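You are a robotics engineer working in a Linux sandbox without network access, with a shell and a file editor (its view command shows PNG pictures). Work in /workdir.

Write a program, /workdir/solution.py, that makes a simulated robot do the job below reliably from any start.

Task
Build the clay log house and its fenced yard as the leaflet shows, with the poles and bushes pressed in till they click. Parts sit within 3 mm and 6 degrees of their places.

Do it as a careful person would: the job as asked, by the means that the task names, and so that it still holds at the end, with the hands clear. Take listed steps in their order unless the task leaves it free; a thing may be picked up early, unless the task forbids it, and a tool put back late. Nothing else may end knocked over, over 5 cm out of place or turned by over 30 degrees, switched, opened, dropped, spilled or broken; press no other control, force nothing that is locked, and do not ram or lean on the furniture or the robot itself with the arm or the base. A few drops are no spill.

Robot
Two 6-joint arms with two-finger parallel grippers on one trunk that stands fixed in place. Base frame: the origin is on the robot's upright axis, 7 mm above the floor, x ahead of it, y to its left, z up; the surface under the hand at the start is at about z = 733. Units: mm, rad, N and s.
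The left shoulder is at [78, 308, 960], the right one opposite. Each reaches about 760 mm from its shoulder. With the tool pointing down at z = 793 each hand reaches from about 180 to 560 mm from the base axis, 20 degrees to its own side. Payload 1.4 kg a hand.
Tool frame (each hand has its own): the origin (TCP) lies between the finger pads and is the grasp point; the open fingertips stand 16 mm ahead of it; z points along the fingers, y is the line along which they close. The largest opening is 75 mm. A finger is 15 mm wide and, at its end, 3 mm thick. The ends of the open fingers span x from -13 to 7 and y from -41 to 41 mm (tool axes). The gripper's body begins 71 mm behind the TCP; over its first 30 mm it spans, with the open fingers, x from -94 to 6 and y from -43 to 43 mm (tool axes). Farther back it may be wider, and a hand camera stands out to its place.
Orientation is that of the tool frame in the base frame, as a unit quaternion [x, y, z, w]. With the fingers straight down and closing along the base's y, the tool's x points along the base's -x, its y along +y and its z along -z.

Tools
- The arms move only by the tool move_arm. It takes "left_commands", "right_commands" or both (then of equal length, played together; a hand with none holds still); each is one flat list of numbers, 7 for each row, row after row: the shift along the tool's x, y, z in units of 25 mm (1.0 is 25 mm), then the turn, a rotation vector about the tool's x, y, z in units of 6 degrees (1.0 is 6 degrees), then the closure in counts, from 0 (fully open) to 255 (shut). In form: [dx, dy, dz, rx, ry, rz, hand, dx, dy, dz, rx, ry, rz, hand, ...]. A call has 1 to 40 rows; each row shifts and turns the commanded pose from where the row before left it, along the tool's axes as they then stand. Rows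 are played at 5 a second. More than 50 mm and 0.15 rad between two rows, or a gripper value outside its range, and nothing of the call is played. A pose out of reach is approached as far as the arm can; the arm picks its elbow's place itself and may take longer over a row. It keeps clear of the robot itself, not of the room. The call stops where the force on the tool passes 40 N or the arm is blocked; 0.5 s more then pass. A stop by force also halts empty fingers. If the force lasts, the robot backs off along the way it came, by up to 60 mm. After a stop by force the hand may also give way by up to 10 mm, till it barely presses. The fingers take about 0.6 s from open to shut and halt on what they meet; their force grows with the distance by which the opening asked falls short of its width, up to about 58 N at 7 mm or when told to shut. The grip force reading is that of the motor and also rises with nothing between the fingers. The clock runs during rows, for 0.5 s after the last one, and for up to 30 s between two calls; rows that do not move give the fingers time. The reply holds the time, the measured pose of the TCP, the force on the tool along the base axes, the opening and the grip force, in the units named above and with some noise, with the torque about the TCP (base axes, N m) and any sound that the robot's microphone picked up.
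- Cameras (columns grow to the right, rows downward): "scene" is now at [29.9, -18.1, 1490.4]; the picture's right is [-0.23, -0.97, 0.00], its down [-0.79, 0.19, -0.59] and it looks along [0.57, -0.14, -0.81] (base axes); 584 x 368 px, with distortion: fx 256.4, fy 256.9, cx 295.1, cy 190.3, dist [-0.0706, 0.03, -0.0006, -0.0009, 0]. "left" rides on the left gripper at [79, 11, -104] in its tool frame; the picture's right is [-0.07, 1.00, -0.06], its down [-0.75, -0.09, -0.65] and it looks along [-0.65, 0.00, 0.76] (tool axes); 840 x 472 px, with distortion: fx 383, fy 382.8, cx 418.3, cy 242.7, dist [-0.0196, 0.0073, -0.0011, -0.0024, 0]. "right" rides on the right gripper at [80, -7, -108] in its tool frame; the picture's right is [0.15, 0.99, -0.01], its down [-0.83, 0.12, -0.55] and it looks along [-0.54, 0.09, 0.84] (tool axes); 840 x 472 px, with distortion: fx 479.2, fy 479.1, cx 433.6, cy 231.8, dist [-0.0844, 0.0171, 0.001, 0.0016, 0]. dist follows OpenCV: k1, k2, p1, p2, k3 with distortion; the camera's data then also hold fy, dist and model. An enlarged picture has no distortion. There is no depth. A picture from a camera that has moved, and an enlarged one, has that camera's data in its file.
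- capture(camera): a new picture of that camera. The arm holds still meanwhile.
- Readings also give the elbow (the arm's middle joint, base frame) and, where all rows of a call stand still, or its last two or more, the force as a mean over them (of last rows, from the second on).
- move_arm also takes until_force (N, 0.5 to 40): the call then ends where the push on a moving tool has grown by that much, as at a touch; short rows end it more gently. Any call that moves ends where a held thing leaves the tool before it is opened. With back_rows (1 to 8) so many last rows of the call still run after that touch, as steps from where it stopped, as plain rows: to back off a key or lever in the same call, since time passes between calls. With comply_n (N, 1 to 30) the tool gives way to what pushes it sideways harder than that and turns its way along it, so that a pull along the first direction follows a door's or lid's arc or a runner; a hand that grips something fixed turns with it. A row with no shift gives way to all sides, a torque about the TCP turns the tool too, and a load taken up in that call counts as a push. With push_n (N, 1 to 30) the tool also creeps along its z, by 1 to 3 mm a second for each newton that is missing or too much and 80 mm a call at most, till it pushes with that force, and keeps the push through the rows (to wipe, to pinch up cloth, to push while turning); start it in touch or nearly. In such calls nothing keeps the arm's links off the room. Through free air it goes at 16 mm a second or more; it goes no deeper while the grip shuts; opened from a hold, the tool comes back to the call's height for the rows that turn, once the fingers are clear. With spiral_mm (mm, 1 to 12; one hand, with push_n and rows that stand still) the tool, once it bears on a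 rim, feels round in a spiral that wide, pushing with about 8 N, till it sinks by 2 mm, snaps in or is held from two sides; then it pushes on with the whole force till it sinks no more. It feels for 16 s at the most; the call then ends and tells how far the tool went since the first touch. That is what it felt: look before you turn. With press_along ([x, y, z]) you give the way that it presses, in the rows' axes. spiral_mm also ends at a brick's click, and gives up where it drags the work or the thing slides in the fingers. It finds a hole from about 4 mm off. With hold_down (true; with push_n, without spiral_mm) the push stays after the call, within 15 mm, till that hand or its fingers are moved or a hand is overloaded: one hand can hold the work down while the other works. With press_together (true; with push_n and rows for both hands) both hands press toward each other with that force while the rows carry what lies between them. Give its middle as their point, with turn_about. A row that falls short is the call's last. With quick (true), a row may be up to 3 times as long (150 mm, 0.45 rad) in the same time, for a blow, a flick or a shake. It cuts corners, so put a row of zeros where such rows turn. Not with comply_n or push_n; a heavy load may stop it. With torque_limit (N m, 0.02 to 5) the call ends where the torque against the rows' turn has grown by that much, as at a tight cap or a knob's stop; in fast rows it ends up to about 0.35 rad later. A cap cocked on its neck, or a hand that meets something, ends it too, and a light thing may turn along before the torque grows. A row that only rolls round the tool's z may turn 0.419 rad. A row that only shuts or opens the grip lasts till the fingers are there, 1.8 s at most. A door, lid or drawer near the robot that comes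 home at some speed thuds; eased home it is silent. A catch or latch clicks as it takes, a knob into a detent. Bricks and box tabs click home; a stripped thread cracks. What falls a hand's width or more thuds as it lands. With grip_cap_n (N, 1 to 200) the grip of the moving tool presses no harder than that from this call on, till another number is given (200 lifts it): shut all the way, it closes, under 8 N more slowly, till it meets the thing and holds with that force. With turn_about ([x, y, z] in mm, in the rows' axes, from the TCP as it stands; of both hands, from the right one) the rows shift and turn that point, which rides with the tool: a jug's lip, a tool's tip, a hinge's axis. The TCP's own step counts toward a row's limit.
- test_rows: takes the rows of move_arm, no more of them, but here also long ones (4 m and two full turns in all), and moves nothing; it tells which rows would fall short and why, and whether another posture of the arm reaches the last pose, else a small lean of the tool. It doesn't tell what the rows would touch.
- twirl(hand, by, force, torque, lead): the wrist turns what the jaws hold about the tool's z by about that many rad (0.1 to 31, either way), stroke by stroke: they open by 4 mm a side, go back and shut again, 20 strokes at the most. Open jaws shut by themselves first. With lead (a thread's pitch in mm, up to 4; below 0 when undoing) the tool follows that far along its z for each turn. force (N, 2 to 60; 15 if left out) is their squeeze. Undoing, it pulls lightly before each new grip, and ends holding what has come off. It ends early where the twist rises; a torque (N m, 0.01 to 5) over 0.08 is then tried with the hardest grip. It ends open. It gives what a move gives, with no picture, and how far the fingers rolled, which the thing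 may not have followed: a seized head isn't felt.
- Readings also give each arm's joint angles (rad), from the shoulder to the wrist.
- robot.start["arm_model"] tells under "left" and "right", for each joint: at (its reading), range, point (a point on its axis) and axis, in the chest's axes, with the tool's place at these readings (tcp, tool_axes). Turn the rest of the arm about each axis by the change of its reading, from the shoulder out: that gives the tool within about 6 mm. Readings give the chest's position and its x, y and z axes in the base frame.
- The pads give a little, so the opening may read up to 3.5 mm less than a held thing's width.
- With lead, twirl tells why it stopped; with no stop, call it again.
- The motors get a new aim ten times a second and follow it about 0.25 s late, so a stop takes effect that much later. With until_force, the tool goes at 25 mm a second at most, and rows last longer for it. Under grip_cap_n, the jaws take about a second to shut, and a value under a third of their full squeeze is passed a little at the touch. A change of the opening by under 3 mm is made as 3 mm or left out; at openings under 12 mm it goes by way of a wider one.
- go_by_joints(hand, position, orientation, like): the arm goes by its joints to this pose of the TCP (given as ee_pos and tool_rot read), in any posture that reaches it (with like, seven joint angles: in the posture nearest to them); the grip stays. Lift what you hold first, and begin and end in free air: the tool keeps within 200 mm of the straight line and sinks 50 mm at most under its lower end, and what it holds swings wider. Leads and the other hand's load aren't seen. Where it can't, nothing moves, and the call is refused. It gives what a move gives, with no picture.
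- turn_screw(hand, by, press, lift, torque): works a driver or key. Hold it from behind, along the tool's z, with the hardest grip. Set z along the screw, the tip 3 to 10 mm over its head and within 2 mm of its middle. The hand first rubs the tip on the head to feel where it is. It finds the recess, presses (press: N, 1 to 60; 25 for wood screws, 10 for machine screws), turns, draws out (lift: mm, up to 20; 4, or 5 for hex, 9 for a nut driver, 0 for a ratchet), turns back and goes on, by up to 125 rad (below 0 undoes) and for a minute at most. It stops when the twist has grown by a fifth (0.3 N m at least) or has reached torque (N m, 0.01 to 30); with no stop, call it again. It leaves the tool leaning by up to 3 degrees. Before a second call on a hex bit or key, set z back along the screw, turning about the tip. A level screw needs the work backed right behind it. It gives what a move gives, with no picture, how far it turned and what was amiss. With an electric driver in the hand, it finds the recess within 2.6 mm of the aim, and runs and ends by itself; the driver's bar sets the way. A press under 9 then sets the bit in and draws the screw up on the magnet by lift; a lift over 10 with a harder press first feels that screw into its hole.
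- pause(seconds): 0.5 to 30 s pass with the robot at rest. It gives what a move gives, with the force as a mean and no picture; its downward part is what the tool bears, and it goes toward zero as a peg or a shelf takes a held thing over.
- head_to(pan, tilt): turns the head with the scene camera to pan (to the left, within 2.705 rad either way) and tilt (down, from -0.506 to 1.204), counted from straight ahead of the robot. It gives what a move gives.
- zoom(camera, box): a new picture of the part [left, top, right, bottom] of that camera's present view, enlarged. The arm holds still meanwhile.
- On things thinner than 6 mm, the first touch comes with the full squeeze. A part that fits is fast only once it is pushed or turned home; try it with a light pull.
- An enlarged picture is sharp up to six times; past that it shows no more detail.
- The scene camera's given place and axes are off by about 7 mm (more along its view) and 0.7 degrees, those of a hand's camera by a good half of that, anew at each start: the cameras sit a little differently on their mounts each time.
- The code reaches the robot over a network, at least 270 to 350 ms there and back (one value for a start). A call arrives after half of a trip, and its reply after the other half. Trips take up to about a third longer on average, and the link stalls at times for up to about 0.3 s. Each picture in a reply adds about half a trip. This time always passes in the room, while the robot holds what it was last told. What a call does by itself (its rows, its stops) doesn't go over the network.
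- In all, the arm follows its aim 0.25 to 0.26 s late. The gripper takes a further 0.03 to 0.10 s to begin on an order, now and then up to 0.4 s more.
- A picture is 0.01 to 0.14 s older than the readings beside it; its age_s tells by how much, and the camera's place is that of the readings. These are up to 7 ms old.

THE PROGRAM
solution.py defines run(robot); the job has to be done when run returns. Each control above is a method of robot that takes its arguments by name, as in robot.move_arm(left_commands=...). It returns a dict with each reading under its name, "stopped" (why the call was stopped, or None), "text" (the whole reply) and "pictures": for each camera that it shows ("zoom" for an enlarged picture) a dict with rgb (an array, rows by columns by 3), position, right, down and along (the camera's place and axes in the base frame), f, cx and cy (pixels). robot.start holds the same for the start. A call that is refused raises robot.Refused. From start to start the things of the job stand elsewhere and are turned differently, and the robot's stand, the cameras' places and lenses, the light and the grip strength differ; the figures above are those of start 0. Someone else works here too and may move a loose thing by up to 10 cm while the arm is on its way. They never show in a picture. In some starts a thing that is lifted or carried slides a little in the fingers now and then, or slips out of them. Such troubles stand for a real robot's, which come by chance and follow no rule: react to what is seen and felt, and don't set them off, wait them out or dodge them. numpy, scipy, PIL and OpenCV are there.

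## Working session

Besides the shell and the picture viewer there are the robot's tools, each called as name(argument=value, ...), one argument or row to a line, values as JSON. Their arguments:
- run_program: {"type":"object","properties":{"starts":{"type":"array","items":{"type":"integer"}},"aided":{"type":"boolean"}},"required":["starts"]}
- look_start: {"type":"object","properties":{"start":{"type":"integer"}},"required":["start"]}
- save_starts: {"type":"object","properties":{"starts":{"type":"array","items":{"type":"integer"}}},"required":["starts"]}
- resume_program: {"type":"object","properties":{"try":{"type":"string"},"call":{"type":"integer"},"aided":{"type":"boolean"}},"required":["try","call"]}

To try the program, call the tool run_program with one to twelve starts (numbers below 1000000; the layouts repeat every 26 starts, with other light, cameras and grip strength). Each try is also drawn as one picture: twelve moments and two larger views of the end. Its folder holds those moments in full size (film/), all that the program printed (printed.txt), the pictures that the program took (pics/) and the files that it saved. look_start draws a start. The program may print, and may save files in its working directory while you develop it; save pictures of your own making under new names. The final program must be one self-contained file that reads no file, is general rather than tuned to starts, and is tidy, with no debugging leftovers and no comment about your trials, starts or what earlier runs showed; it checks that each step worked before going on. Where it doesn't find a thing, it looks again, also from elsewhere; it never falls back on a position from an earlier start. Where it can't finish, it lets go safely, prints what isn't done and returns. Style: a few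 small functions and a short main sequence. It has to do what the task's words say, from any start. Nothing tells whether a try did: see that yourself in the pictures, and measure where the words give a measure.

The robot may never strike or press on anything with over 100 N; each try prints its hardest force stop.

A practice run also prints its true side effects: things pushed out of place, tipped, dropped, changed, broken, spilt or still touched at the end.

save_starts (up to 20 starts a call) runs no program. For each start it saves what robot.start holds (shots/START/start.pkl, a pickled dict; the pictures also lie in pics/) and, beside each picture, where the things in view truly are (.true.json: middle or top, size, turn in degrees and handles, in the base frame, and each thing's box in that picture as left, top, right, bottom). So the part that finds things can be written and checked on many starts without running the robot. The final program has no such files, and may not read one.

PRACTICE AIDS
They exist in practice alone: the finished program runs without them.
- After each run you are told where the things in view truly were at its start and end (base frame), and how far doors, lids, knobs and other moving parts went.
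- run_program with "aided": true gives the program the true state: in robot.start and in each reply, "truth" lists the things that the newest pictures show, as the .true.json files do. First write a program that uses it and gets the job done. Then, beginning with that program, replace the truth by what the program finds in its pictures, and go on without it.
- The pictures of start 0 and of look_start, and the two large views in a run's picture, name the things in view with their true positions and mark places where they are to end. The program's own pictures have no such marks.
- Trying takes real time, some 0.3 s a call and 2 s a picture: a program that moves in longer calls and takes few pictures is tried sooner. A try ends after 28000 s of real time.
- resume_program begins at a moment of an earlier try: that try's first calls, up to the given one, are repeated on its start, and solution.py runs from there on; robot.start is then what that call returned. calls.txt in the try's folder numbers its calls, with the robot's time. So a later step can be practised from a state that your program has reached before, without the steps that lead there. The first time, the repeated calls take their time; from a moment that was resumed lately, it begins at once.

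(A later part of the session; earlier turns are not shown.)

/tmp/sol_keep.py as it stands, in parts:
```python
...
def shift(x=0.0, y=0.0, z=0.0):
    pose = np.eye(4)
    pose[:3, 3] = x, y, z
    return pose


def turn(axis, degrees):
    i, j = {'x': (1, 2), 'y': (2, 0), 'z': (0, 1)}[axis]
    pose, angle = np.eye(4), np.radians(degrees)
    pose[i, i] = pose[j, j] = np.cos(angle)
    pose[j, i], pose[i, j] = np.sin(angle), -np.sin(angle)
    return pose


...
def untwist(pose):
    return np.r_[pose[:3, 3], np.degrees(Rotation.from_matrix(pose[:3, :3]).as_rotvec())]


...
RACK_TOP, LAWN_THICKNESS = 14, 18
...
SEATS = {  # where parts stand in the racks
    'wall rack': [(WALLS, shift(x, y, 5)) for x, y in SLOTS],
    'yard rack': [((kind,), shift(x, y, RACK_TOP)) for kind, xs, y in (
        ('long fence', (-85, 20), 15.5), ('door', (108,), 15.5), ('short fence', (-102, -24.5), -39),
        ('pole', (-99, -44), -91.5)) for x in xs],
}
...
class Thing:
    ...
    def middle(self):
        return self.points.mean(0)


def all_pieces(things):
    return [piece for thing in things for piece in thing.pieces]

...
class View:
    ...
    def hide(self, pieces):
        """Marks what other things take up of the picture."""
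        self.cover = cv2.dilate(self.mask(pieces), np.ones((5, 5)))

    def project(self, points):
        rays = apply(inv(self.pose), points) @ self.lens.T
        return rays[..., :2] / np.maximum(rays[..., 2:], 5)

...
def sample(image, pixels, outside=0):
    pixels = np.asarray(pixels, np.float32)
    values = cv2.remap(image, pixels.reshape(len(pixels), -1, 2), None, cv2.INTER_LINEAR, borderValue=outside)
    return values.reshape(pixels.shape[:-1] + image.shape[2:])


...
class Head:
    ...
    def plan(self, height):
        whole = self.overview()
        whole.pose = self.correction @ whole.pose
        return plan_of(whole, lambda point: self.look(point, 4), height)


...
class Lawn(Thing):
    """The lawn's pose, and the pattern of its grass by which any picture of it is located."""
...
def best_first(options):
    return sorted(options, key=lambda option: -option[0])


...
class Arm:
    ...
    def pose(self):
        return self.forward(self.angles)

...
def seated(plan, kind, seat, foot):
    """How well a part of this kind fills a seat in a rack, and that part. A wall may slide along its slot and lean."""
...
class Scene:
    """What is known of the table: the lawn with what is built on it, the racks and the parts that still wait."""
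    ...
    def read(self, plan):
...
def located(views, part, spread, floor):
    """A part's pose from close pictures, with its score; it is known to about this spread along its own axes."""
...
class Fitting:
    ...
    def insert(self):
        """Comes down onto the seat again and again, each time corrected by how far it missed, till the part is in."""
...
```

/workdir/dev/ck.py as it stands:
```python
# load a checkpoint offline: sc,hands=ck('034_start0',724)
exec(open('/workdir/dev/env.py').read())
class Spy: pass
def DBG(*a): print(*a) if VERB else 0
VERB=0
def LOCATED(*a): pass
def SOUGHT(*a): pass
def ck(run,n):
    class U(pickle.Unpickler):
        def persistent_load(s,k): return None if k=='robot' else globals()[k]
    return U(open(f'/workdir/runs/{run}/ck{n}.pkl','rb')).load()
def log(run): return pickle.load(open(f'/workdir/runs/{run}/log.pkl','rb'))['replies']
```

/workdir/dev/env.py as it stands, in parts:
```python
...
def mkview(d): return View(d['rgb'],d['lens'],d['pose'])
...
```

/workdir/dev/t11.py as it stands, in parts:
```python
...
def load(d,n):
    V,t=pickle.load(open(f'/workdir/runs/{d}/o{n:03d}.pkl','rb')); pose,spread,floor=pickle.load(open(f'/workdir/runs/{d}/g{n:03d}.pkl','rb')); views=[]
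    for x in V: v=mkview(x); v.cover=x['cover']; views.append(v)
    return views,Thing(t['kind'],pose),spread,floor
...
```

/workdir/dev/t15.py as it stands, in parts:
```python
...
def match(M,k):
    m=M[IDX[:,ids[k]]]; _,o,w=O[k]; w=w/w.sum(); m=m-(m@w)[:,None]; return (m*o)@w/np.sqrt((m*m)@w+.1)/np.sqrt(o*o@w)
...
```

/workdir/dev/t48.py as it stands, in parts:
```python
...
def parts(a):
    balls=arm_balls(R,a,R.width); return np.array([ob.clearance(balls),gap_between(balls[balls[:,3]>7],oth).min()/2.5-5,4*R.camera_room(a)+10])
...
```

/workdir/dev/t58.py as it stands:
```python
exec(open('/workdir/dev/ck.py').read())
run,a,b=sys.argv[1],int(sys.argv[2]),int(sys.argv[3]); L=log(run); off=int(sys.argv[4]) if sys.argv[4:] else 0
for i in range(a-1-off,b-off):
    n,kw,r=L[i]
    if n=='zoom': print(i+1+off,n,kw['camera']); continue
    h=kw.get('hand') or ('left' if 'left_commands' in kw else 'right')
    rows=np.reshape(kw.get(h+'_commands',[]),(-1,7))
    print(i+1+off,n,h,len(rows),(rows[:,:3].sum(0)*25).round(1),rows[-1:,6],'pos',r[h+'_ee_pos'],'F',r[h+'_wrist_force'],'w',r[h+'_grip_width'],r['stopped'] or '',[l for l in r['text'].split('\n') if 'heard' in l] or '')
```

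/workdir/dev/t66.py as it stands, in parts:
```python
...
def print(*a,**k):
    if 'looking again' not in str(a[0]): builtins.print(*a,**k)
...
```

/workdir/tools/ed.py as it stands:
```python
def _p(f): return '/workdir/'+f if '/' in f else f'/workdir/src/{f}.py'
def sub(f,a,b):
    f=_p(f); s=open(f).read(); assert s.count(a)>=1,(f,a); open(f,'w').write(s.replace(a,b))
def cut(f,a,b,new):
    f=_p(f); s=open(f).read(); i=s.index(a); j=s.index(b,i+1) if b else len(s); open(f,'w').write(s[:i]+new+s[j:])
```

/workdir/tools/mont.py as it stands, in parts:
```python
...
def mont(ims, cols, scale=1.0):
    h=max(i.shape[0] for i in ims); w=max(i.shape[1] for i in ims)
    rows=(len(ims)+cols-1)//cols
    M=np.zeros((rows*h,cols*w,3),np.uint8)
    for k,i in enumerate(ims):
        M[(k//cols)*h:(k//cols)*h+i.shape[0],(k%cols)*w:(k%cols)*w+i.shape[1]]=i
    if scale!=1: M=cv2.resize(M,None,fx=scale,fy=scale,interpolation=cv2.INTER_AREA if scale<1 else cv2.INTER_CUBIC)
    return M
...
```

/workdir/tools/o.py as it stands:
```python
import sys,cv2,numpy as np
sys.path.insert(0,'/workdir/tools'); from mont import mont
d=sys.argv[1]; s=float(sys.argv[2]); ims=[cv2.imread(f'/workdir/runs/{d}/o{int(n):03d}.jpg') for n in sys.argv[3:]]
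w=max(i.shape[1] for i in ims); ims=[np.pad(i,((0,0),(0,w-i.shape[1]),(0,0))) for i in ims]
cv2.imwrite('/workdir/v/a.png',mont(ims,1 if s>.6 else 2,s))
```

```bash
cd /workdir && ls runs/060_start166/s*.jpg; awk '/^\[/{n=substr($1,2)+0} n<=260' runs/060_start166/dbg.txt | grep -v " lawn \(left\|right\)" | grep -E "wall|roof|gable|TROUBLE" | sed -E 's/ +/ /g' | cut -c1-120 | head -100; python3 - <<'EOF'
import cv2,sys
sys.path.insert(0,'/workdir/tools'); from mont import mont
ims=[cv2.imread(f'/workdir/runs/060_start166/s{n}.jpg')[50:560,250:1400] for n in (64,114)]
cv2.imwrite('/workdir/v/a.png',mont(ims,1,1))
EOF
```

```text
runs/060_start166/s114.jpg
runs/060_start166/s140.jpg
runs/060_start166/s166.jpg
runs/060_start166/s223.jpg
runs/060_start166/s313.jpg
runs/060_start166/s64.jpg
[64 74s] loose roof half False 0.55 [443.1 177.2 787.5]
[64 74s] loose roof half False 0.36 [ 634.6 -398.3 777.8]
[64 74s] seated plain end wall 0.72 0.2
[64 74s] seated lower side wall 0.7 1.9
[64 74s] seated window wall 0.68 0.06
[64 74s] seated gable 0.66 0.4
[64 74s] seated gable 0.65 0.09
[64 74s] seated doorway wall 0.57 8.83
[64 74s] loose lower side wall False 0.17 [490.1 61.7 767.4]
[64 74s] loose window wall False 0.62 [391.1 280.5 763.2]
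[64 74s] loose lower side wall True 0.37 [498.4 59.3 770.3]
[64 74s] surveyed; missing [] wall [518. 0.]
[64 74s] arrangement [('lawn', array([-175., 39.])), ('wall rack', array([-80, 0]))]
[64 74s] ===== aside roof half
[68 118s] located #1 roof half 0.35 [ 2.7 -0.8 -1.7 -0.4 -0.6 -0.4] 0.32 0.32 0.35 0.33 
[68 118s] located #2 roof half 0.13 [-0.4 3.3 1.6 1.8 -2.4 0.9] 0.13 0.13 0.10 0.10 
[79 136s] ===== aside lower side wall
[84 141s] located #3 lower side wall 0.39 [-6.5 12. 9.1 4.8 1.7 0.7] 0.17 0.41 0.43 0.51 
[88 147s] TROUBLE Lost('the fingers miss the lower side wall') grasp < take < fetch < clear_lanes < bring_near | 
[97 158s] sought #4 lower side wall 0.11 [ 512.2 48.1 757.4 8.5 -14.3 -165.7] 
[99 184s] sought #5 lower side wall 0.22 [608.1 52.4 777.3 90.4 88.6 52.5] 
[114 211s] loose roof half False 0.5 [297.6 221.1 781.1]
[114 211s] loose roof half False 0.37 [ 633.8 -397.9 778.6]
[114 211s] seated plain end wall 0.72 0.21
[114 211s] seated lower side wall 0.69 1.99
[114 211s] seated window wall 0.68 0.07
[114 211s] seated gable 0.67 0.37
[114 211s] seated gable 0.65 0.08
[114 211s] seated doorway wall 0.57 9.07
[114 211s] loose lower side wall False 0.12 [444.8 51.7 769.2]
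[114 211s] loose window wall False 0.6 [391.4 280.7 762.7]
[114 211s] loose lower side wall True 0.31 [435. 44.6 769.7]
[114 211s] surveyed; missing [] wall [518. 0.]
[114 211s] arrangement [('lawn', array([-175., 39.])), ('wall rack', array([-80, 0]))]
[114 211s] ===== aside lower side wall
[118 252s] located #6 lower side wall 0.25 [-7. 14. 3.2 5.6 -1.6 -0.5] 0.12 0.24 0.29 0.30 
[118 252s] TROUBLE Lost('the lower side wall is not where it was') examine < fetch < clear_lanes < bring_near | 
[123 258s] sought #7 lower side wall 0.2 [413.3 -29.2 760.8 -6.8 4.6 -76.9] 
[125 282s] sought #8 lower side wall 0.16 [416.4 -17.9 760.6 62.5 79.3 78. ] 
[140 305s] loose roof half False 0.51 [297.7 221.1 781. ]
[140 305s] loose roof half False 0.35 [ 634.6 -398.4 777.9]
[140 305s] seated plain end wall 0.72 0.21
[140 305s] seated lower side wall 0.7 1.87
[140 305s] seated window wall 0.68 0.06
[140 305s] seated gable 0.66 0.4
[140 305s] seated gable 0.65 0.09
[140 305s] seated doorway wall 0.56 8.95
[140 305s] loose lower side wall False 0.11 [258.8 515. 768.8]
[140 305s] loose window wall False 0.61 [391.1 280.5 763.3]
[140 305s] loose lower side wall True 0.22 [559.1 74.2 769.1]
[140 305s] surveyed; missing [] wall [518. 0.]
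[140 305s] arrangement [('lawn', array([-175., 39.])), ('wall rack', array([-80, 0]))]
[140 305s] ===== aside lower side wall
[144 346s] located #9 lower side wall 0.14 [ -7.8 -16.2 -0.7 -10.5 -2.2 4.6] 0.09 0.05 0.18 0.16 
[144 346s] TROUBLE Lost('the lower side wall is not where it was') examine < fetch < clear_lanes < bring_near | 
[149 352s] sought #10 lower side wall 0.14 [557.8 68.8 759.2 86.7 9.6 12. ] 
[151 378s] sought #11 lower side wall 0.3 [631.4 9.6 765.2 45.4 -46.3 -82.3] 
[166 403s] loose roof half False 0.5 [297.5 221. 781.5]
[166 403s] loose roof half False 0.36 [ 633.7 -397.8 778.8]
[166 403s] seated plain end wall 0.72 0.21
[166 403s] seated lower side wall 0.69 1.93
[166 403s] seated window wall 0.68 0.07
[166 403s] seated gable 0.66 0.44
[166 403s] seated gable 0.64 0.08
[166 403s] seated doorway wall 0.57 8.9
[166 403s] loose window wall False 0.59 [391.2 280.5 763.1]
[166 403s] surveyed; missing [] wall [518. 0.]
[166 403s] arrangement [('lawn', array([-175., 39.])), ('wall rack', array([-80, 0]))]
[166 403s] ===== aside lower side wall
[189 465s] arrangement [('wall rack', array([-80, 0]))]
[189 465s] ===== aside roof half
[193 472s] located #12 roof half 0.27 [-2.1 -1.1 -1.2 -1.9 0.3 1. ] 0.28 0.27 0.17 0.16 
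[193 472s] located #13 roof half 0.17 [ 3.7 -0.4 -2.5 3.6 -1.4 -0.9] 0.10 0.18 0.10 0.08 
[199 481s] TROUBLE Lost('the fingers miss the roof half') grasp < take < fetch < clear_lanes < bring_near | 
[208 492s] sought #14 roof half 0.49 [ 619.9 -357.1 750.6 -6.8 4.8 -85.7] 
[223 525s] loose roof half False 0.51 [297.7 221.1 781.1]
[223 525s] seated plain end wall 0.71 0.27
[223 525s] seated doorway wall 0.69 1.58
[223 525s] seated lower side wall 0.69 1.68
[223 525s] seated window wall 0.69 0.36
[223 525s] seated gable 0.67 0.39
[223 525s] seated gable 0.65 0.08
[223 525s] seated lower side wall 0.56 15.93
[223 525s] loose window wall False 0.62 [391.4 280.7 762.6]
[223 525s] surveyed; missing [] wall [518. 0.]
[223 525s] arrangement [('wall rack', array([-70, 0]))]
[223 525s] ===== aside roof half
[227 555s] located #15 roof half 0.42 [-2.9 2.8 1.1 1.8 2.2 1.5] 0.42 0.43 0.43 0.43 
[227 555s] located #16 roof half 0.12 [ 6.5 -3.9 -1.3 -2.4 -6. 4.5] 0.10 0.12 0.13 0.13 
```

View /workdir/v/a.png

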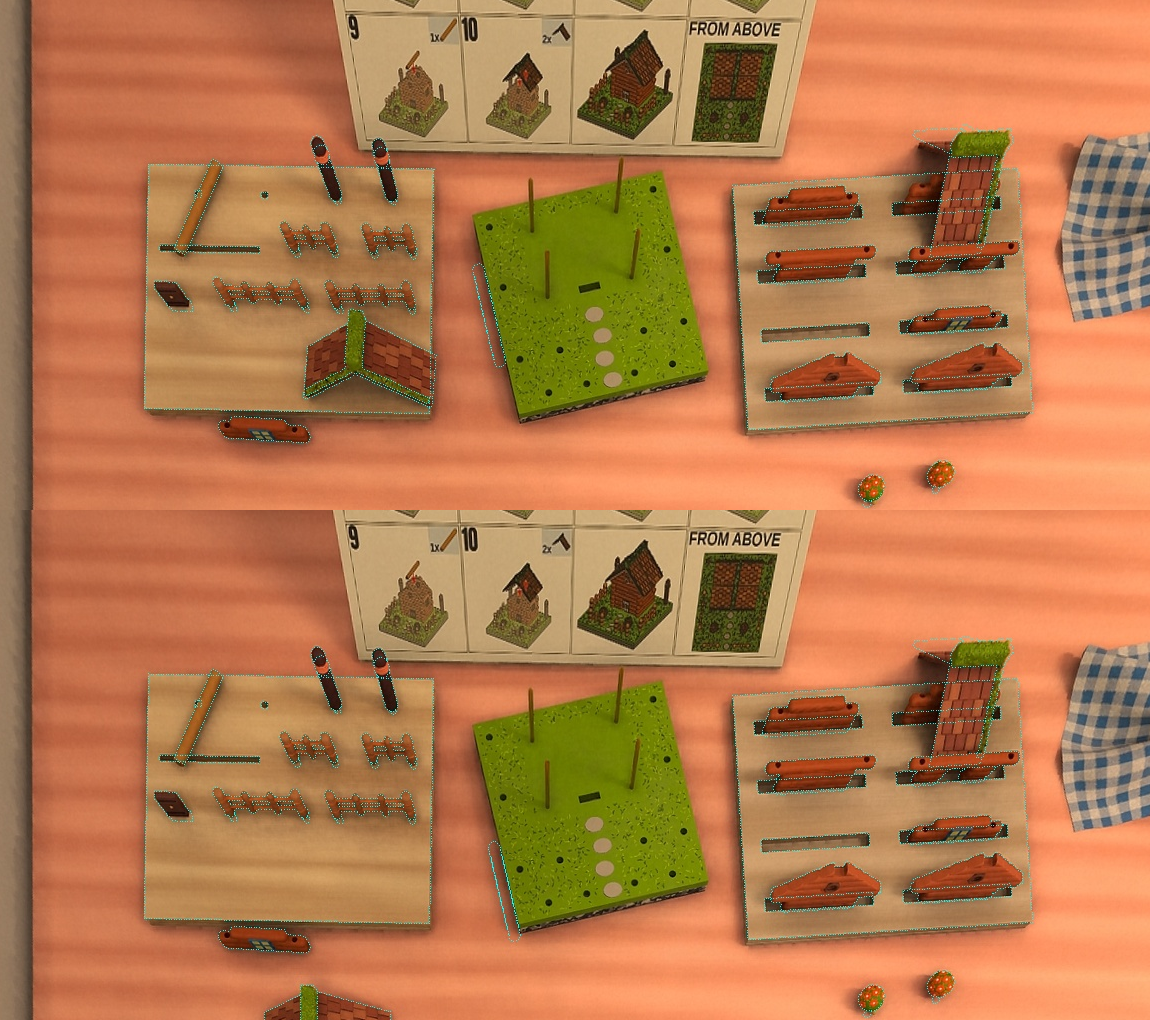

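```bash
cd /workdir && ls -d runs/*_start{10,36,62,88,114,140,166} 2>/dev/null | tr '\n' ' '; cat > dev/t64.py <<'EOF'
exec(open('/workdir/dev/ck.py').read())
def SURVEYED(s): pass
_s=seated
for a in sys.argv[1:]:
    d=pickle.load(open(a,'rb')); l=Lawn.__new__(Lawn); l.kind='lawn'; l.pose=d['lawn']; sc=Scene(None,[],l); sc.built=d['built']; plan=mkview(d['plan'])
    g=Scene.gather
    def gather(self,plan,kinds,ign,fallen):
        if fallen and self.missing:
            plan.hide(all_pieces(self.house + self.parts + self.fixtures[1:2]))
            for rack in self.racks:
                for ks,seat in SEATS[rack.kind]:
                    for k in ks:
                        if k in self.missing:
                            s,p=seated(plan,k,rack.pose@seat,RACK_TOP+1-seat[2,3])
                            if all(norm((p.middle-o.middle)[:2])>17 for o in self.parts if o.kind!='roof half'): print('   seat',k,round(s,2),p.middle.round(),'hidden',sample(plan.cover,plan.project(Thing(k,rack.pose@seat).points)).mean().round(2),'to roof',[norm((p.middle-o.middle)[:2]).round() for o in self.parts if o.kind=='roof half'])
            n=len(self.parts); global VERB; VERB=1; g(self,plan,kinds,ign,fallen); VERB=0
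        else: g(self,plan,kinds,ign,fallen)
    print(a); Scene.gather=gather; sc.read(plan); Scene.gather=g
    print('   ->',[(p.kind,p.middle.round().tolist()) for p in sc.parts[-2:]],sc.missing)
EOF
F=$(for d in $(ls -d runs/0[4-6]*_start{10,36,62,88,166} 2>/dev/null); do ls $d/s6?.pkl 2>/dev/null| head -1; done); python3 dev/t64.py $F runs/060_start166/s114.pkl runs/061_start169/s772.pkl
```

```text
runs/011_start10 runs/020_start10 runs/035_start10 runs/036_start10 runs/037_start36 runs/049_start62 runs/060_start166 runs/060_start166/s64.pkl
   seat lower side wall 0.5 [ 619. -388.  767.] hidden 0.55 to roof [np.float64(592.0), np.float64(7.0)]
   seat lower side wall 0.05 [ 480. -263.  767.] hidden 0.0 to roof [np.float64(441.0), np.float64(194.0)]
   seat lower side wall 0.01 [ 441. -250.  767.] hidden 0.93 to roof [np.float64(426.0), np.float64(232.0)]
 loose lower side wall True 0.3650467188962098 [498.39  59.28 770.25]
   -> [('bush', [337.0, -315.0, 758.0]), ('lower side wall', [502.0, 60.0, 765.0])] []
runs/060_start166/s114.pkl
   seat lower side wall 0.5 [ 619. -388.  767.] hidden 0.55 to roof [np.float64(689.0), np.float64(7.0)]
   seat lower side wall 0.01 [ 556. -410.  768.] hidden 0.93 to roof [np.float64(683.0), np.float64(71.0)]
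   seat lower side wall 0.05 [ 480. -263.  767.] hidden 0.0 to roof [np.float64(518.0), np.float64(194.0)]
 loose lower side wall True 0.35418225561037386 [498.17  59.2  769.62]
   -> [('bush', [336.0, -315.0, 758.0]), ('lower side wall', [501.0, 60.0, 765.0])] []
runs/061_start169/s772.pkl
   seat gable 0.08 [478. 135. 762.] hidden 0.0 to roof [np.float64(487.0), np.float64(616.0)]
   seat gable 0.07 [431. 165. 761.] hidden 0.0 to roof [np.float64(526.0), np.float64(652.0)]
   seat gable 0.09 [382. 195. 762.] hidden 0.0 to roof [np.float64(568.0), np.float64(690.0)]
   seat gable 0.1 [335. 225. 762.] hidden 0.0 to roof [np.float64(613.0), np.float64(731.0)]
   seat gable 0.08 [550. 248. 762.] hidden 0.0 to roof [np.float64(594.0), np.float64(727.0)]
   seat gable 0.07 [502. 277. 761.] hidden 0.0 to roof [np.float64(626.0), np.float64(756.0)]
   seat gable 0.09 [454. 307. 762.] hidden 0.0 to roof [np.float64(661.0), np.float64(789.0)]
   seat gable 0.11 [406. 337. 762.] hidden 0.0 to roof [np.float64(699.0), np.float64(825.0)]
 loose gable True 0.03227995706512508 [310.1  -99.97 767.25]
   -> [('beam', [336.0, -318.0, 750.0]), ('gable', [406.0, 337.0, 762.0])] []
```

```bash
cd /workdir; python3 tools/o.py 060_start166 0.8 12 14; python3 dev/t58.py 060_start166 189 203 | cut -c1-200
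```

```text
189 zoom scene
190 go_by_joints right 0 [0. 0. 0.] [] pos [530.1, -257.2, 933.9] F [-4.0, -0.7, -1.0] w 75.0  
191 zoom right
192 go_by_joints right 0 [0. 0. 0.] [] pos [618.2, -393.9, 871.5] F [-5.5, 1.0, -0.2] w 75.0  
193 zoom right
194 go_by_joints right 0 [0. 0. 0.] [] pos [585.9, -391.4, 854.9] F [6.6, -0.8, -0.2] w 75.0  
195 go_by_joints right 0 [0. 0. 0.] [] pos [588.5, -392.7, 842.2] F [4.8, 0.0, 0.7] w 75.0  
196 move_arm right 3 [15.  -0.8 26.1] [31.] pos [588.8, -393.2, 823.8] F [3.6, -0.9, 1.8] w 65.9  
197 move_arm right 4 [12.5 -1.3 25.1] [31.] pos [589.1, -392.8, 796.5] F [0.8, 0.1, 0.3] w 65.9  
198 move_arm right 1 [ 1.4 -2.2  1.3] [31.] pos [588.6, -394.3, 793.8] F [-0.3, 0.4, 1.8] w 65.9  
199 move_arm right 1 [ 0.  0. -0.] [255.] pos [589.6, -395.2, 794.3] F [-0.8, 1.4, 0.9] w 0.0  
200 move_arm right 1 [-8.1  0.9 -7.9] [255.] pos [590.0, -395.2, 793.9] F [-1.6, 0.3, -0.1] w 0.0  
201 move_arm right 1 [0. 0. 0.] [207.] pos [590.0, -395.0, 793.8] F [-0.1, -0.1, -0.1] w 14.1  
202 move_arm right 6 [-27.9   1.6 -50.6] [207.] pos [588.2, -394.7, 837.9] F [-1.1, 0.4, -2.0] w 14.1  
203 move_arm right 1 [ 0. -0.  0.] [0.] pos [588.8, -395.3, 842.8] F [2.2, -0.7, -1.0] w 75.0  
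```

View /workdir/v/a.png

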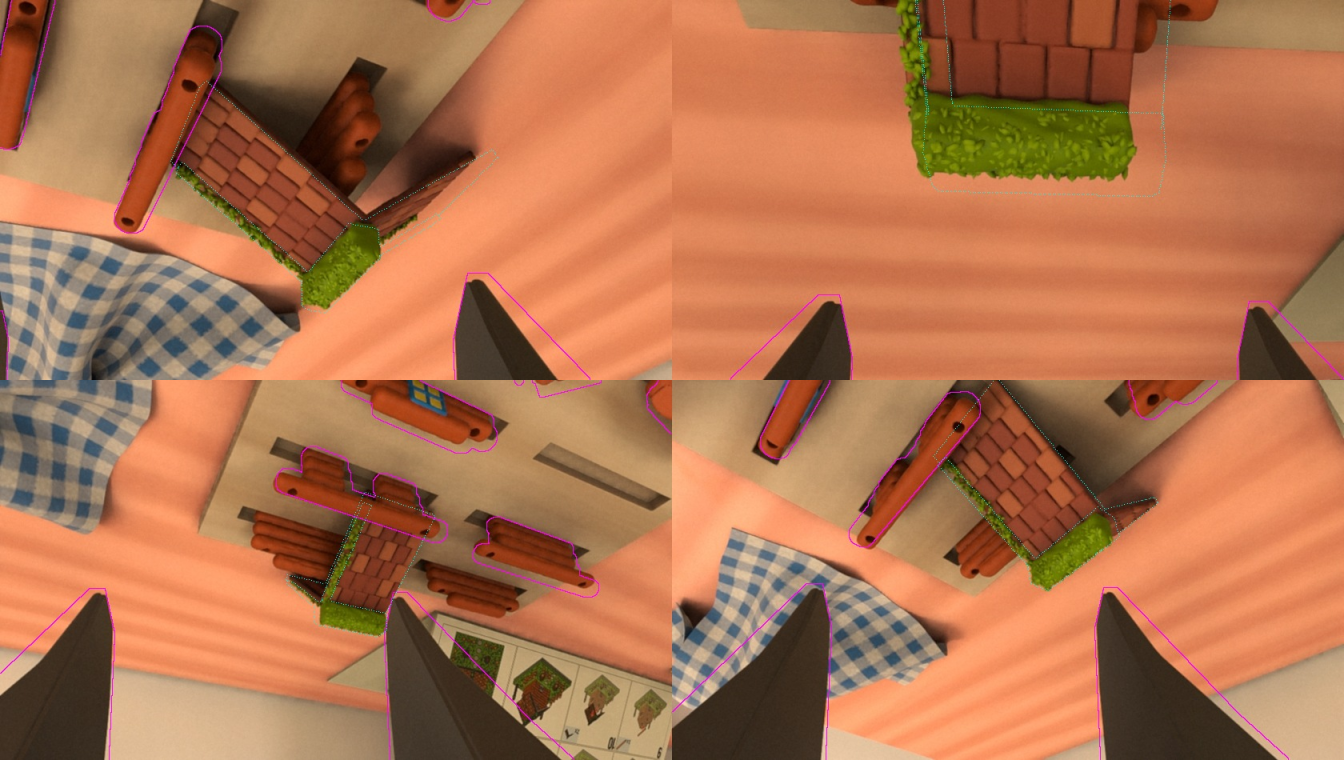

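```bash
cd /workdir && sed -n 40,72p dev/dbg.py | cut -c1-220; grep -n -A22 "^def rated" src/d_outlines.py; grep -n "latest.misses\|o0.*pkl\|o{" dev/t5[0-9].py | head
```

```text
        pickle.dump(([dict(rgb=v.rgb,lens=v.lens,pose=v.pose,cover=v.cover) for v in views],thing.__dict__),open(f'o{NPIC[0]:03d}.pkl','wb')); tag+=f' #{NPIC[0]}'
    P(f'[{SPY.n} {SPY.t:.0f}s]',tag,*[np.round(x,1) if isinstance(x,np.ndarray) else round(x,2) if isinstance(x,float) else x for x in a])
class _Pk(pickle.Pickler):
    def persistent_id(s,o):
        if isinstance(o,Spy): return 'robot'
        if isinstance(o,type) and globals().get(o.__name__) is o and o.__module__==Spy.__module__: return o.__name__
class _Un(pickle.Unpickler):
    def persistent_load(s,k): return SPY if k=='robot' else globals()[k]
T0=time.time(); LIMIT=9000
def CKPT(*state):
    state[0].plan.__dict__.pop('colours',0)
    _Pk(open(f'ck{SPY.n}.pkl','wb')).dump(state); P('ckpt',SPY.n)
    if time.time()-T0>LIMIT: raise SystemError('time limit')
def RESTORE(robot):
    SPY.n=RESUME[1]; SPY.start=pickle.load(open(f'/workdir/runs/{RESUME[0]}/log.pkl','rb'))['start']; st=_Un(open(f'/workdir/runs/{RESUME[0]}/ck{RESUME[1]}.pkl','rb')).load()
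    if len(st[0].fixtures)==3: st[0].fixtures.insert(2,Thing('neck',np.eye(4)))
    st[0].hands=st[1]; st[0].setbacks=0; st[1][0].clicks=st[1][1].clicks=0; st[0].__dict__.setdefault('latest',None); st[0].__dict__.setdefault('phantoms',[])
    return st
KINDS={'log gable':'gable','plank door':'door','ridge beam':'beam','corner pole':'pole','rose bush':'bush'}
STATE={}
def TRUE(thing):
    """truth minus estimate, in the part's axes"""
    sc=STATE.get('scene'); lawn=part=None
    pts=np.vstack(pieces_of(thing.kind,np.eye(4))); c=apply(thing.pose,(pts.max(0)+pts.min(0))/2)
    for n,kw,r in REPLIES[::-1]:
        lawn=next((t for t in r.get('truth') or [] if 'lawn' in t['name']),None)
        if lawn: break
    if not lawn or not sc: return ''
    W=sc.lawn.pose@inv(shift(*np.array(lawn['centre'])-[0,0,21])@turn('z',lawn['yaw']))
    o=[(apply(W,t['centre'])-c,t) for t in REPLIES[-1][2].get('truth') or [] if KINDS.get(t['name'],t['name'])==thing.kind]
    if not o: return ''
    d,t=min(o,key=lambda e:norm(e[0])); yaw=(t['yaw']+heading(W[:,0])-heading(thing.pose[:,0])+45)%90-45
    return f"true{np.round(d@thing.pose[:3,:3],1)} yaw {yaw:.0f} tilt {t['tilt']}/{np.degrees(np.arccos(min(1,thing.pose[2,2]))):.0f}"
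dev/t53.py:10:        V,t=pickle.load(open(f'{d}/o{int(ls[-1]):03d}.pkl','rb')); _,hs=ck(d[5:],min(int(f.split('ck')[-1][:-4]) for f in glob.glob(d+'/ck*.pkl'))); H=[h for h in hs if h.name==m[1]][0]
```

```bash
cd /workdir; grep -n -A14 "^def rated" src/*.py | cut -c1-170; grep -n "grass" src/*.py | cut -c1-170; cat > dev/t65.py <<'EOF'
# first examinations of roof halves: level guess against guesses tipped about an eave
exec(open('/workdir/dev/ck.py').read())
import re
for d in sorted(sum((glob.glob(f'/workdir/runs/{r}_*') for r in sys.argv[1:]),[])):
    L=[m for l in open(d+'/dbg.txt') if (m:=re.match(r'\[(\d+) \S+ located #(\d+) roof half (\S+)',l))]
    for a,b in zip(L,L[1:]):
        if a[1]!=b[1] or float(a[3])>0.42: continue
        n=int(a[2]); V,t=pickle.load(open(f'{d}/o{n:03d}.pkl','rb')); pose,spread,floor=pickle.load(open(f'{d}/g{n:03d}.pkl','rb'))
        views=[mkview(v) for v in V]
        for v,w in zip(views,V): v.cover=w['cover']
        out=[]; t0=time.time()
        for side in (0,-1,1):
            g=pose@shift(y=62*side)@turn('x',6.5*side)@shift(y=-62*side)
            s,f=located(views,Thing('roof half',g),spread,floor); out.append(f'{s:.2f} {untwist(inv(pose)@f.pose)[:4].round()}')
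        print(d[-12:],n,a[3],' | '.join(out),f'{time.time()-t0:.0f}s',flush=True)
EOF
python3 dev/t65.py 060 > /tmp/a0 2>&1 & python3 dev/t65.py 055 056 057 058 059; wait; cat /tmp/a0
```

```text
src/f_survey.py:64:def rated(views, kind, guess, spread, foot=WHOLE, trust=0):
src/f_survey.py-65-    """A part's score near a guess, and the part as fitted; in wrong colours it keeps only the share trust."""
src/f_survey.py-66-    score, pose = fit(views, kind, guess, spread, foot)
src/f_survey.py-67-    thing = Thing(kind, pose)
src/f_survey.py-68-    doubt = colour_doubt(face_on(views, pose), thing, foot) + (verge_doubt(views, pose) if kind == 'roof half' else 0)
src/f_survey.py-69-    return score * (trust + (1 - trust) / (1 + (doubt / 0.15) ** 2)), thing
src/f_survey.py-70-
src/f_survey.py-71-
src/f_survey.py-72-def table_colour(plan):
src/f_survey.py-73-    """The colour round the boards, and how far each pixel is from them."""
src/f_survey.py-74-    away = cv2.distanceTransform(1 - plan.cover, cv2.DIST_L2, 3)
src/f_survey.py-75-    return np.median(plan.colours[abs(away - 40) < 30], 0), away
src/f_survey.py-76-
src/f_survey.py-77-
src/f_survey.py-78-def paper_and_cloth(plan):
--
src/g_plans.py:396:def rated_ways(ways, excess, fine):
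src/g_plans.py-397-    """A board that is fine where it lies may stay at no cost; very short ways are left out."""
src/g_plans.py-398-    lengths = norm(ways, axis=1)
src/g_plans.py-399-    costs = np.where(lengths > 0, excess + lengths / 20 + 8, excess * (not fine))
src/g_plans.py-400-    return sorted((cost, tuple(way)) for cost, way in zip(costs, ways) if not 0 < norm(way) < 20)
src/g_plans.py-401-
src/g_plans.py-402-
src/g_plans.py-403-def arrangement(scene, arms):
src/g_plans.py-404-    """The shifts that bring the lawn and the racks within reach, in an order in which they do not meet."""
src/g_plans.py-405-    def swept(board, *ways):
src/g_plans.py-406-        return cv2.convexHull(np.vstack([grounds[board] + np.float32(way) for way in ways]))
src/g_plans.py-407-
src/g_plans.py-408-    def meet(way, rack, own, first):
src/g_plans.py-409-        onset, beyond = 15 * unit(np.array(way)), own + 15 * unit(np.array(own))
src/g_plans.py-410-        return (any(way) and overlap(swept(lawn, onset, way), swept(rack, own if first else (0, 0)))
src/c_views.py:9:        self.cover = self.grass = None  # what hides the thing sought; the lawn's colour in this picture's light
src/c_views.py:188:    """The lawn's pose, and the pattern of its grass by which any picture of it is located."""
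src/f_survey.py:16:        beside = TONES[stuff][0] if view.grass is None else (tone - view.grass)[::2]
src/f_survey.py:259:        plan.grass = np.median(plan.colours[plan.mask(self.lawn.pieces) > plan.mask(all_pieces(self.house[1:]))], 0)
src/f_survey.py:271:        view.grass = self.plan.grass + (np.median((own - model)[shown], 0) if shown.any() else 0)
/056_start22 53 0.42 0.42 [-2.  1. -0. -1.] | 0.46 [ 0.  2. -4. -3.] | 0.39 [ 1. -1. -6.  5.] 1s
/056_start22 57 0.41 0.41 [ 6. -2. -2. -3.] | 0.39 [ 7. -2. -2. -3.] | 0.30 [ 5.  8. -5.  3.] 1s
057_start130 84 0.4 0.40 [-3. -1.  2.  1.] | 0.34 [ 0.  3. -7. -8.] | 0.34 [ 4. -1. -7.  2.] 1s
057_start133 1 0.37 0.37 [ 2. -4. -1. -1.] | 0.30 [ 7. -1. -4. -3.] | 0.21 [ 2.  3. -5.  4.] 1s
057_start133 64 0.38 0.38 [ 7. -1. -3.  2.] | 0.43 [ 6. -2. -5.  1.] | 0.38 [  3.  -0. -11.   3.] 1s
057_start134 73 0.42 0.42 [-1.  0. -0. -0.] | 0.37 [ 4.  0. -8. -1.] | 0.33 [ 4.  2. -6.  3.] 1s
057_start141 6 0.39 0.39 [ 1. -0.  2.  0.] | 0.33 [ 1.  2. -7. -4.] | 0.40 [ 0. -5. -6.  7.] 1s
057_start141 62 0.34 0.34 [ 9. -3. -1.  2.] | 0.37 [  5.   0. -10.  -6.] | 0.32 [ 4.  5. -4.  6.] 1s
057_start149 60 0.4 0.40 [ 8. -4. -2.  1.] | 0.42 [ 7. -5. -5.  0.] | 0.36 [  3.  -3. -12.   2.] 1s
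/057_start46 61 0.42 0.42 [ 0.  3. -0.  1.] | 0.36 [ 1.  2. -0.  0.] | 0.39 [ 0.  3. -0.  1.] 1s
/057_start47 65 0.39 0.39 [ 1. -3. -4.  1.] | 0.36 [ 5. -6. -4. -2.] | 0.36 [ 4. -2. -7.  5.] 1s
/057_start47 67 0.41 0.41 [-7.  2.  0. -1.] | 0.37 [-13.   2.  -7.  -1.] | 0.36 [-9.  2. -3.  0.] 1s
/057_start47 71 0.22 0.22 [  9. -11.   3.   3.] | 0.28 [ 12. -11.  -3.  -5.] | 0.29 [ 13. -16.  -3.   7.] 1s
/057_start48 28 0.33 0.33 [ -3.   4. -10.  -1.] | 0.49 [-6.  5. -6. -6.] | 0.33 [ -3.   9. -10.   4.] 1s
/057_start48 79 0.4 0.40 [-1.  1. -0. -0.] | 0.32 [-2. -3.  1. -4.] | 0.38 [-6.  0. -5. -0.] 1s
/057_start48 83 0.27 0.27 [ 4. -1. -1. -2.] | 0.42 [ 7. -1. -7. -6.] | 0.32 [ 3.  6. -5.  2.] 1s
/057_start48 85 0.34 0.34 [ 1.  6. -6. -1.] | 0.35 [ 3.  3. -7. -4.] | 0.29 [ 4.  5. -9.  3.] 1s
/057_start50 58 0.42 0.42 [ 1.  2.  0. -0.] | 0.34 [-0. -1.  0. -3.] | 0.39 [-2.  3. -4.  1.] 1s
/057_start51 73 0.42 0.42 [ 2. -6. -6. -1.] | 0.43 [ 1. -8. -5. -3.] | 0.40 [ 2. -6. -6. -1.] 1s
/058_start47 1 0.23 0.23 [  9. -10.   3.   2.] | 0.28 [ 12. -12.  -2.  -5.] | 0.31 [ 15. -17.  -5.   7.] 1s
/058_start47 4 0.31 0.31 [-5. -1. -2.  1.] | 0.23 [ -2. -10.  -4.  -8.] | 0.26 [-2. -1. -4.  3.] 1s
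060_start157 1 0.22 0.22 [-11.  -2.  -7.   3.] | 0.21 [-7. -6. -5. -4.] | 0.35 [ -8.  -0. -11.   8.] 1s
060_start158 72 0.39 0.39 [-11.   4.  -3.  -0.] | 0.32 [-14.  -0.  -8.  -4.] | 0.30 [-9.  8. -4.  3.] 1s
060_start158 76 0.39 0.39 [-11.   4.   1.  -0.] | 0.38 [-6.  2. -8. -3.] | 0.36 [-7.  4. -7. -1.] 1s
060_start162 3 0.42 0.42 [ 3.  9. -2.  1.] | 0.38 [ 3.  6. -5. -1.] | 0.42 [-2. -1. -9.  4.] 1s
060_start162 66 0.38 0.38 [-6.  7. -4. -0.] | 0.43 [-7.  7. -7. -1.] | 0.42 [-7.  7. -6. -0.] 1s
060_start163 3 0.33 0.33 [-5.  2. -5.  5.] | 0.35 [-8. -3. -7. -1.] | 0.38 [-5.  3. -5.  5.] 1s
060_start164 67 0.41 0.41 [-1.  3. -2.  3.] | 0.46 [ 2.  2. -7. -5.] | 0.42 [ 1.  5. -4.  2.] 1s
060_start166 1 0.35 0.35 [ 3. -1. -2. -0.] | 0.42 [ 0. -2. -8. -2.] | 0.44 [-0. -1. -8. -1.] 1s
060_start166 12 0.27 0.27 [-2. -1. -1. -2.] | 0.44 [ 6. -1. -8. -6.] | 0.19 [ 7.  8. -7.  3.] 1s
060_start166 15 0.42 0.42 [-3.  3.  1.  2.] | 0.35 [-3.  3.  1.  1.] | 0.37 [-3.  4.  2.  3.] 1s
060_start166 83 0.38 0.38 [ 2. -0.  2. -0.] | 0.31 [10. -2. -7. -3.] | 0.36 [ 8.  0. -4.  0.] 1s
060_start168 62 0.37 0.37 [ 3. -2. -2.  0.] | 0.31 [ 3.  1. -7. -4.] | 0.37 [ 4.  2. -1.  4.] 1s
060_start168 68 0.38 0.38 [ 4.  0. -0. -1.] | 0.38 [-3.  1. -9. -1.] | 0.38 [ 0.  2. -5. -0.] 1s
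060_start169 57 0.39 0.39 [-4.  4. -4.  2.] | 0.33 [-6.  0. -4. -1.] | 0.44 [-4.  5. -5.  4.] 1s
060_start170 64 0.42 0.42 [ 0. -3. -1. -1.] | 0.39 [ 1. -7. -3. -4.] | 0.39 [ 3. -1. -3.  2.] 1s
060_start170 66 0.41 0.41 [ 1.  0. -3. -0.] | 0.37 [ 4. -0. -9. -2.] | 0.41 [ 1.  1. -4.  0.] 1s
```

```bash
cd /workdir && cat > /tmp/e.py <<'EOF'
exec(open('/workdir/tools/ed.py').read())
sub('dev/t65.py',"out=[]; t0","R=[]; out=[]; t0")
sub('dev/t65.py',"spread,floor); out.append(f'{s:.2f} {untwist(inv(pose)@f.pose)[:4].round()}')","""spread,floor); R.append((s,f))
        for k in range(3):
            s,f=best_first(R)[0]; out.append(f'{s:.2f} {untwist(inv(pose)@f.pose)[:4].round()}'); R.append(located(views,f,spread,floor))""")
EOF
python3 /tmp/e.py; python3 dev/t65.py 060 > /tmp/a0 2>&1 & python3 dev/t65.py 057; wait; cat /tmp/a0
```

```text
057_start130 84 0.4 0.40 [-3. -1.  2.  1.] | 0.41 [-2. -1.  2.  2.] | 0.43 [-2. -1.  2.  2.] 1s
057_start133 1 0.37 0.37 [ 2. -4. -1. -1.] | 0.38 [ 2. -4. -1. -1.] | 0.38 [ 2. -4. -0. -1.] 1s
057_start133 64 0.38 0.43 [ 6. -2. -5.  1.] | 0.49 [ 6. -2. -5.  2.] | 0.49 [ 6. -2. -5.  2.] 1s
057_start134 73 0.42 0.42 [-1.  0. -0. -0.] | 0.42 [-1.  0. -0. -0.] | 0.42 [-1.  0. -0. -0.] 1s
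057_start141 6 0.39 0.40 [ 0. -5. -6.  7.] | 0.41 [ 0. -5. -6.  7.] | 0.41 [ 0. -5. -6.  7.] 1s
057_start141 62 0.34 0.37 [  5.   0. -10.  -6.] | 0.43 [  6.   1. -11.  -6.] | 0.43 [  6.   2. -11.  -6.] 1s
057_start149 60 0.4 0.42 [ 7. -5. -5.  0.] | 0.45 [ 8. -4. -3.  1.] | 0.47 [ 8. -4. -4.  0.] 1s
/057_start46 61 0.42 0.42 [ 0.  3. -0.  1.] | 0.43 [ 0.  3. -0.  1.] | 0.43 [ 0.  3. -0.  1.] 1s
/057_start47 65 0.39 0.39 [ 1. -3. -4.  1.] | 0.40 [ 2. -3. -4.  1.] | 0.40 [ 2. -3. -4.  1.] 1s
/057_start47 67 0.41 0.41 [-7.  2.  0. -1.] | 0.43 [-7.  2. -0. -1.] | 0.43 [-7.  2. -0. -1.] 1s
/057_start47 71 0.22 0.29 [ 13. -16.  -3.   7.] | 0.40 [ 13. -17.  -3.   5.] | 0.40 [ 13. -17.  -3.   5.] 1s
/057_start48 28 0.33 0.49 [-6.  5. -6. -6.] | 0.51 [-6.  4. -6. -7.] | 0.51 [-6.  4. -6. -7.] 1s
/057_start48 79 0.4 0.40 [-1.  1. -0. -0.] | 0.40 [-1.  1. -0. -0.] | 0.40 [-1.  1. -0. -0.] 1s
/057_start48 83 0.27 0.42 [ 7. -1. -7. -6.] | 0.44 [ 8. -1. -7. -6.] | 0.44 [ 8. -1. -7. -6.] 1s
/057_start48 85 0.34 0.35 [ 3.  3. -7. -4.] | 0.37 [ 3.  4. -7. -3.] | 0.37 [ 2.  6. -6. -1.] 1s
/057_start50 58 0.42 0.42 [ 1.  2.  0. -0.] | 0.42 [ 1.  2.  0. -0.] | 0.42 [ 1.  2.  0. -0.] 1s
/057_start51 73 0.42 0.43 [ 1. -8. -5. -3.] | 0.47 [ 3. -6. -6. -1.] | 0.47 [ 3. -6. -6. -1.] 1s
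060_start157 1 0.22 0.35 [ -8.  -0. -11.   8.] | 0.42 [ -7.  -1. -12.   8.] | 0.42 [ -7.  -1. -12.   8.] 1s
060_start158 72 0.39 0.39 [-11.   4.  -3.  -0.] | 0.43 [-11.   4.  -2.   1.] | 0.43 [-11.   4.  -2.   2.] 1s
060_start158 76 0.39 0.39 [-11.   4.   1.  -0.] | 0.42 [-12.   3.   0.  -1.] | 0.42 [-12.   3.   0.  -1.] 1s
060_start162 3 0.42 0.42 [ 3.  9. -2.  1.] | 0.45 [ 3.  9. -2.  1.] | 0.45 [ 3.  9. -2.  1.] 1s
060_start162 66 0.38 0.43 [-7.  7. -7. -1.] | 0.46 [-7.  7. -6. -1.] | 0.46 [-7.  7. -6. -1.] 1s
060_start163 3 0.33 0.38 [-5.  3. -5.  5.] | 0.38 [-5.  3. -5.  5.] | 0.38 [-5.  3. -5.  5.] 1s
060_start164 67 0.41 0.46 [ 2.  2. -7. -5.] | 0.46 [ 2.  2. -7. -5.] | 0.46 [ 2.  2. -7. -5.] 1s
060_start166 1 0.35 0.44 [-0. -1. -8. -1.] | 0.48 [-0. -1. -9. -1.] | 0.48 [-0. -1. -9. -1.] 1s
060_start166 12 0.27 0.44 [ 6. -1. -8. -6.] | 0.47 [ 7. -1. -8. -6.] | 0.47 [ 7. -1. -8. -6.] 1s
060_start166 15 0.42 0.42 [-3.  3.  1.  2.] | 0.43 [-3.  3.  1.  2.] | 0.43 [-3.  3.  1.  2.] 1s
060_start166 83 0.38 0.38 [ 2. -0.  2. -0.] | 0.38 [ 2. -0.  2. -0.] | 0.38 [ 2. -0.  2. -0.] 1s
060_start168 62 0.37 0.37 [ 4.  2. -1.  4.] | 0.37 [ 4.  2. -1.  4.] | 0.37 [ 4.  2. -1.  4.] 1s
060_start168 68 0.38 0.38 [ 0.  2. -5. -0.] | 0.41 [ 3.  1. -1. -1.] | 0.41 [ 3.  1. -1. -1.] 1s
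060_start169 57 0.39 0.44 [-4.  5. -5.  4.] | 0.45 [-4.  5. -5.  3.] | 0.46 [-4.  5. -5.  3.] 1s
060_start170 64 0.42 0.42 [ 0. -3. -1. -1.] | 0.43 [ 0. -3. -1. -1.] | 0.43 [ 0. -3. -1. -1.] 1s
060_start170 66 0.41 0.41 [ 1.  1. -4.  0.] | 0.43 [ 1.  1. -4. -1.] | 0.43 [ 1.  1. -4. -1.] 1s
```

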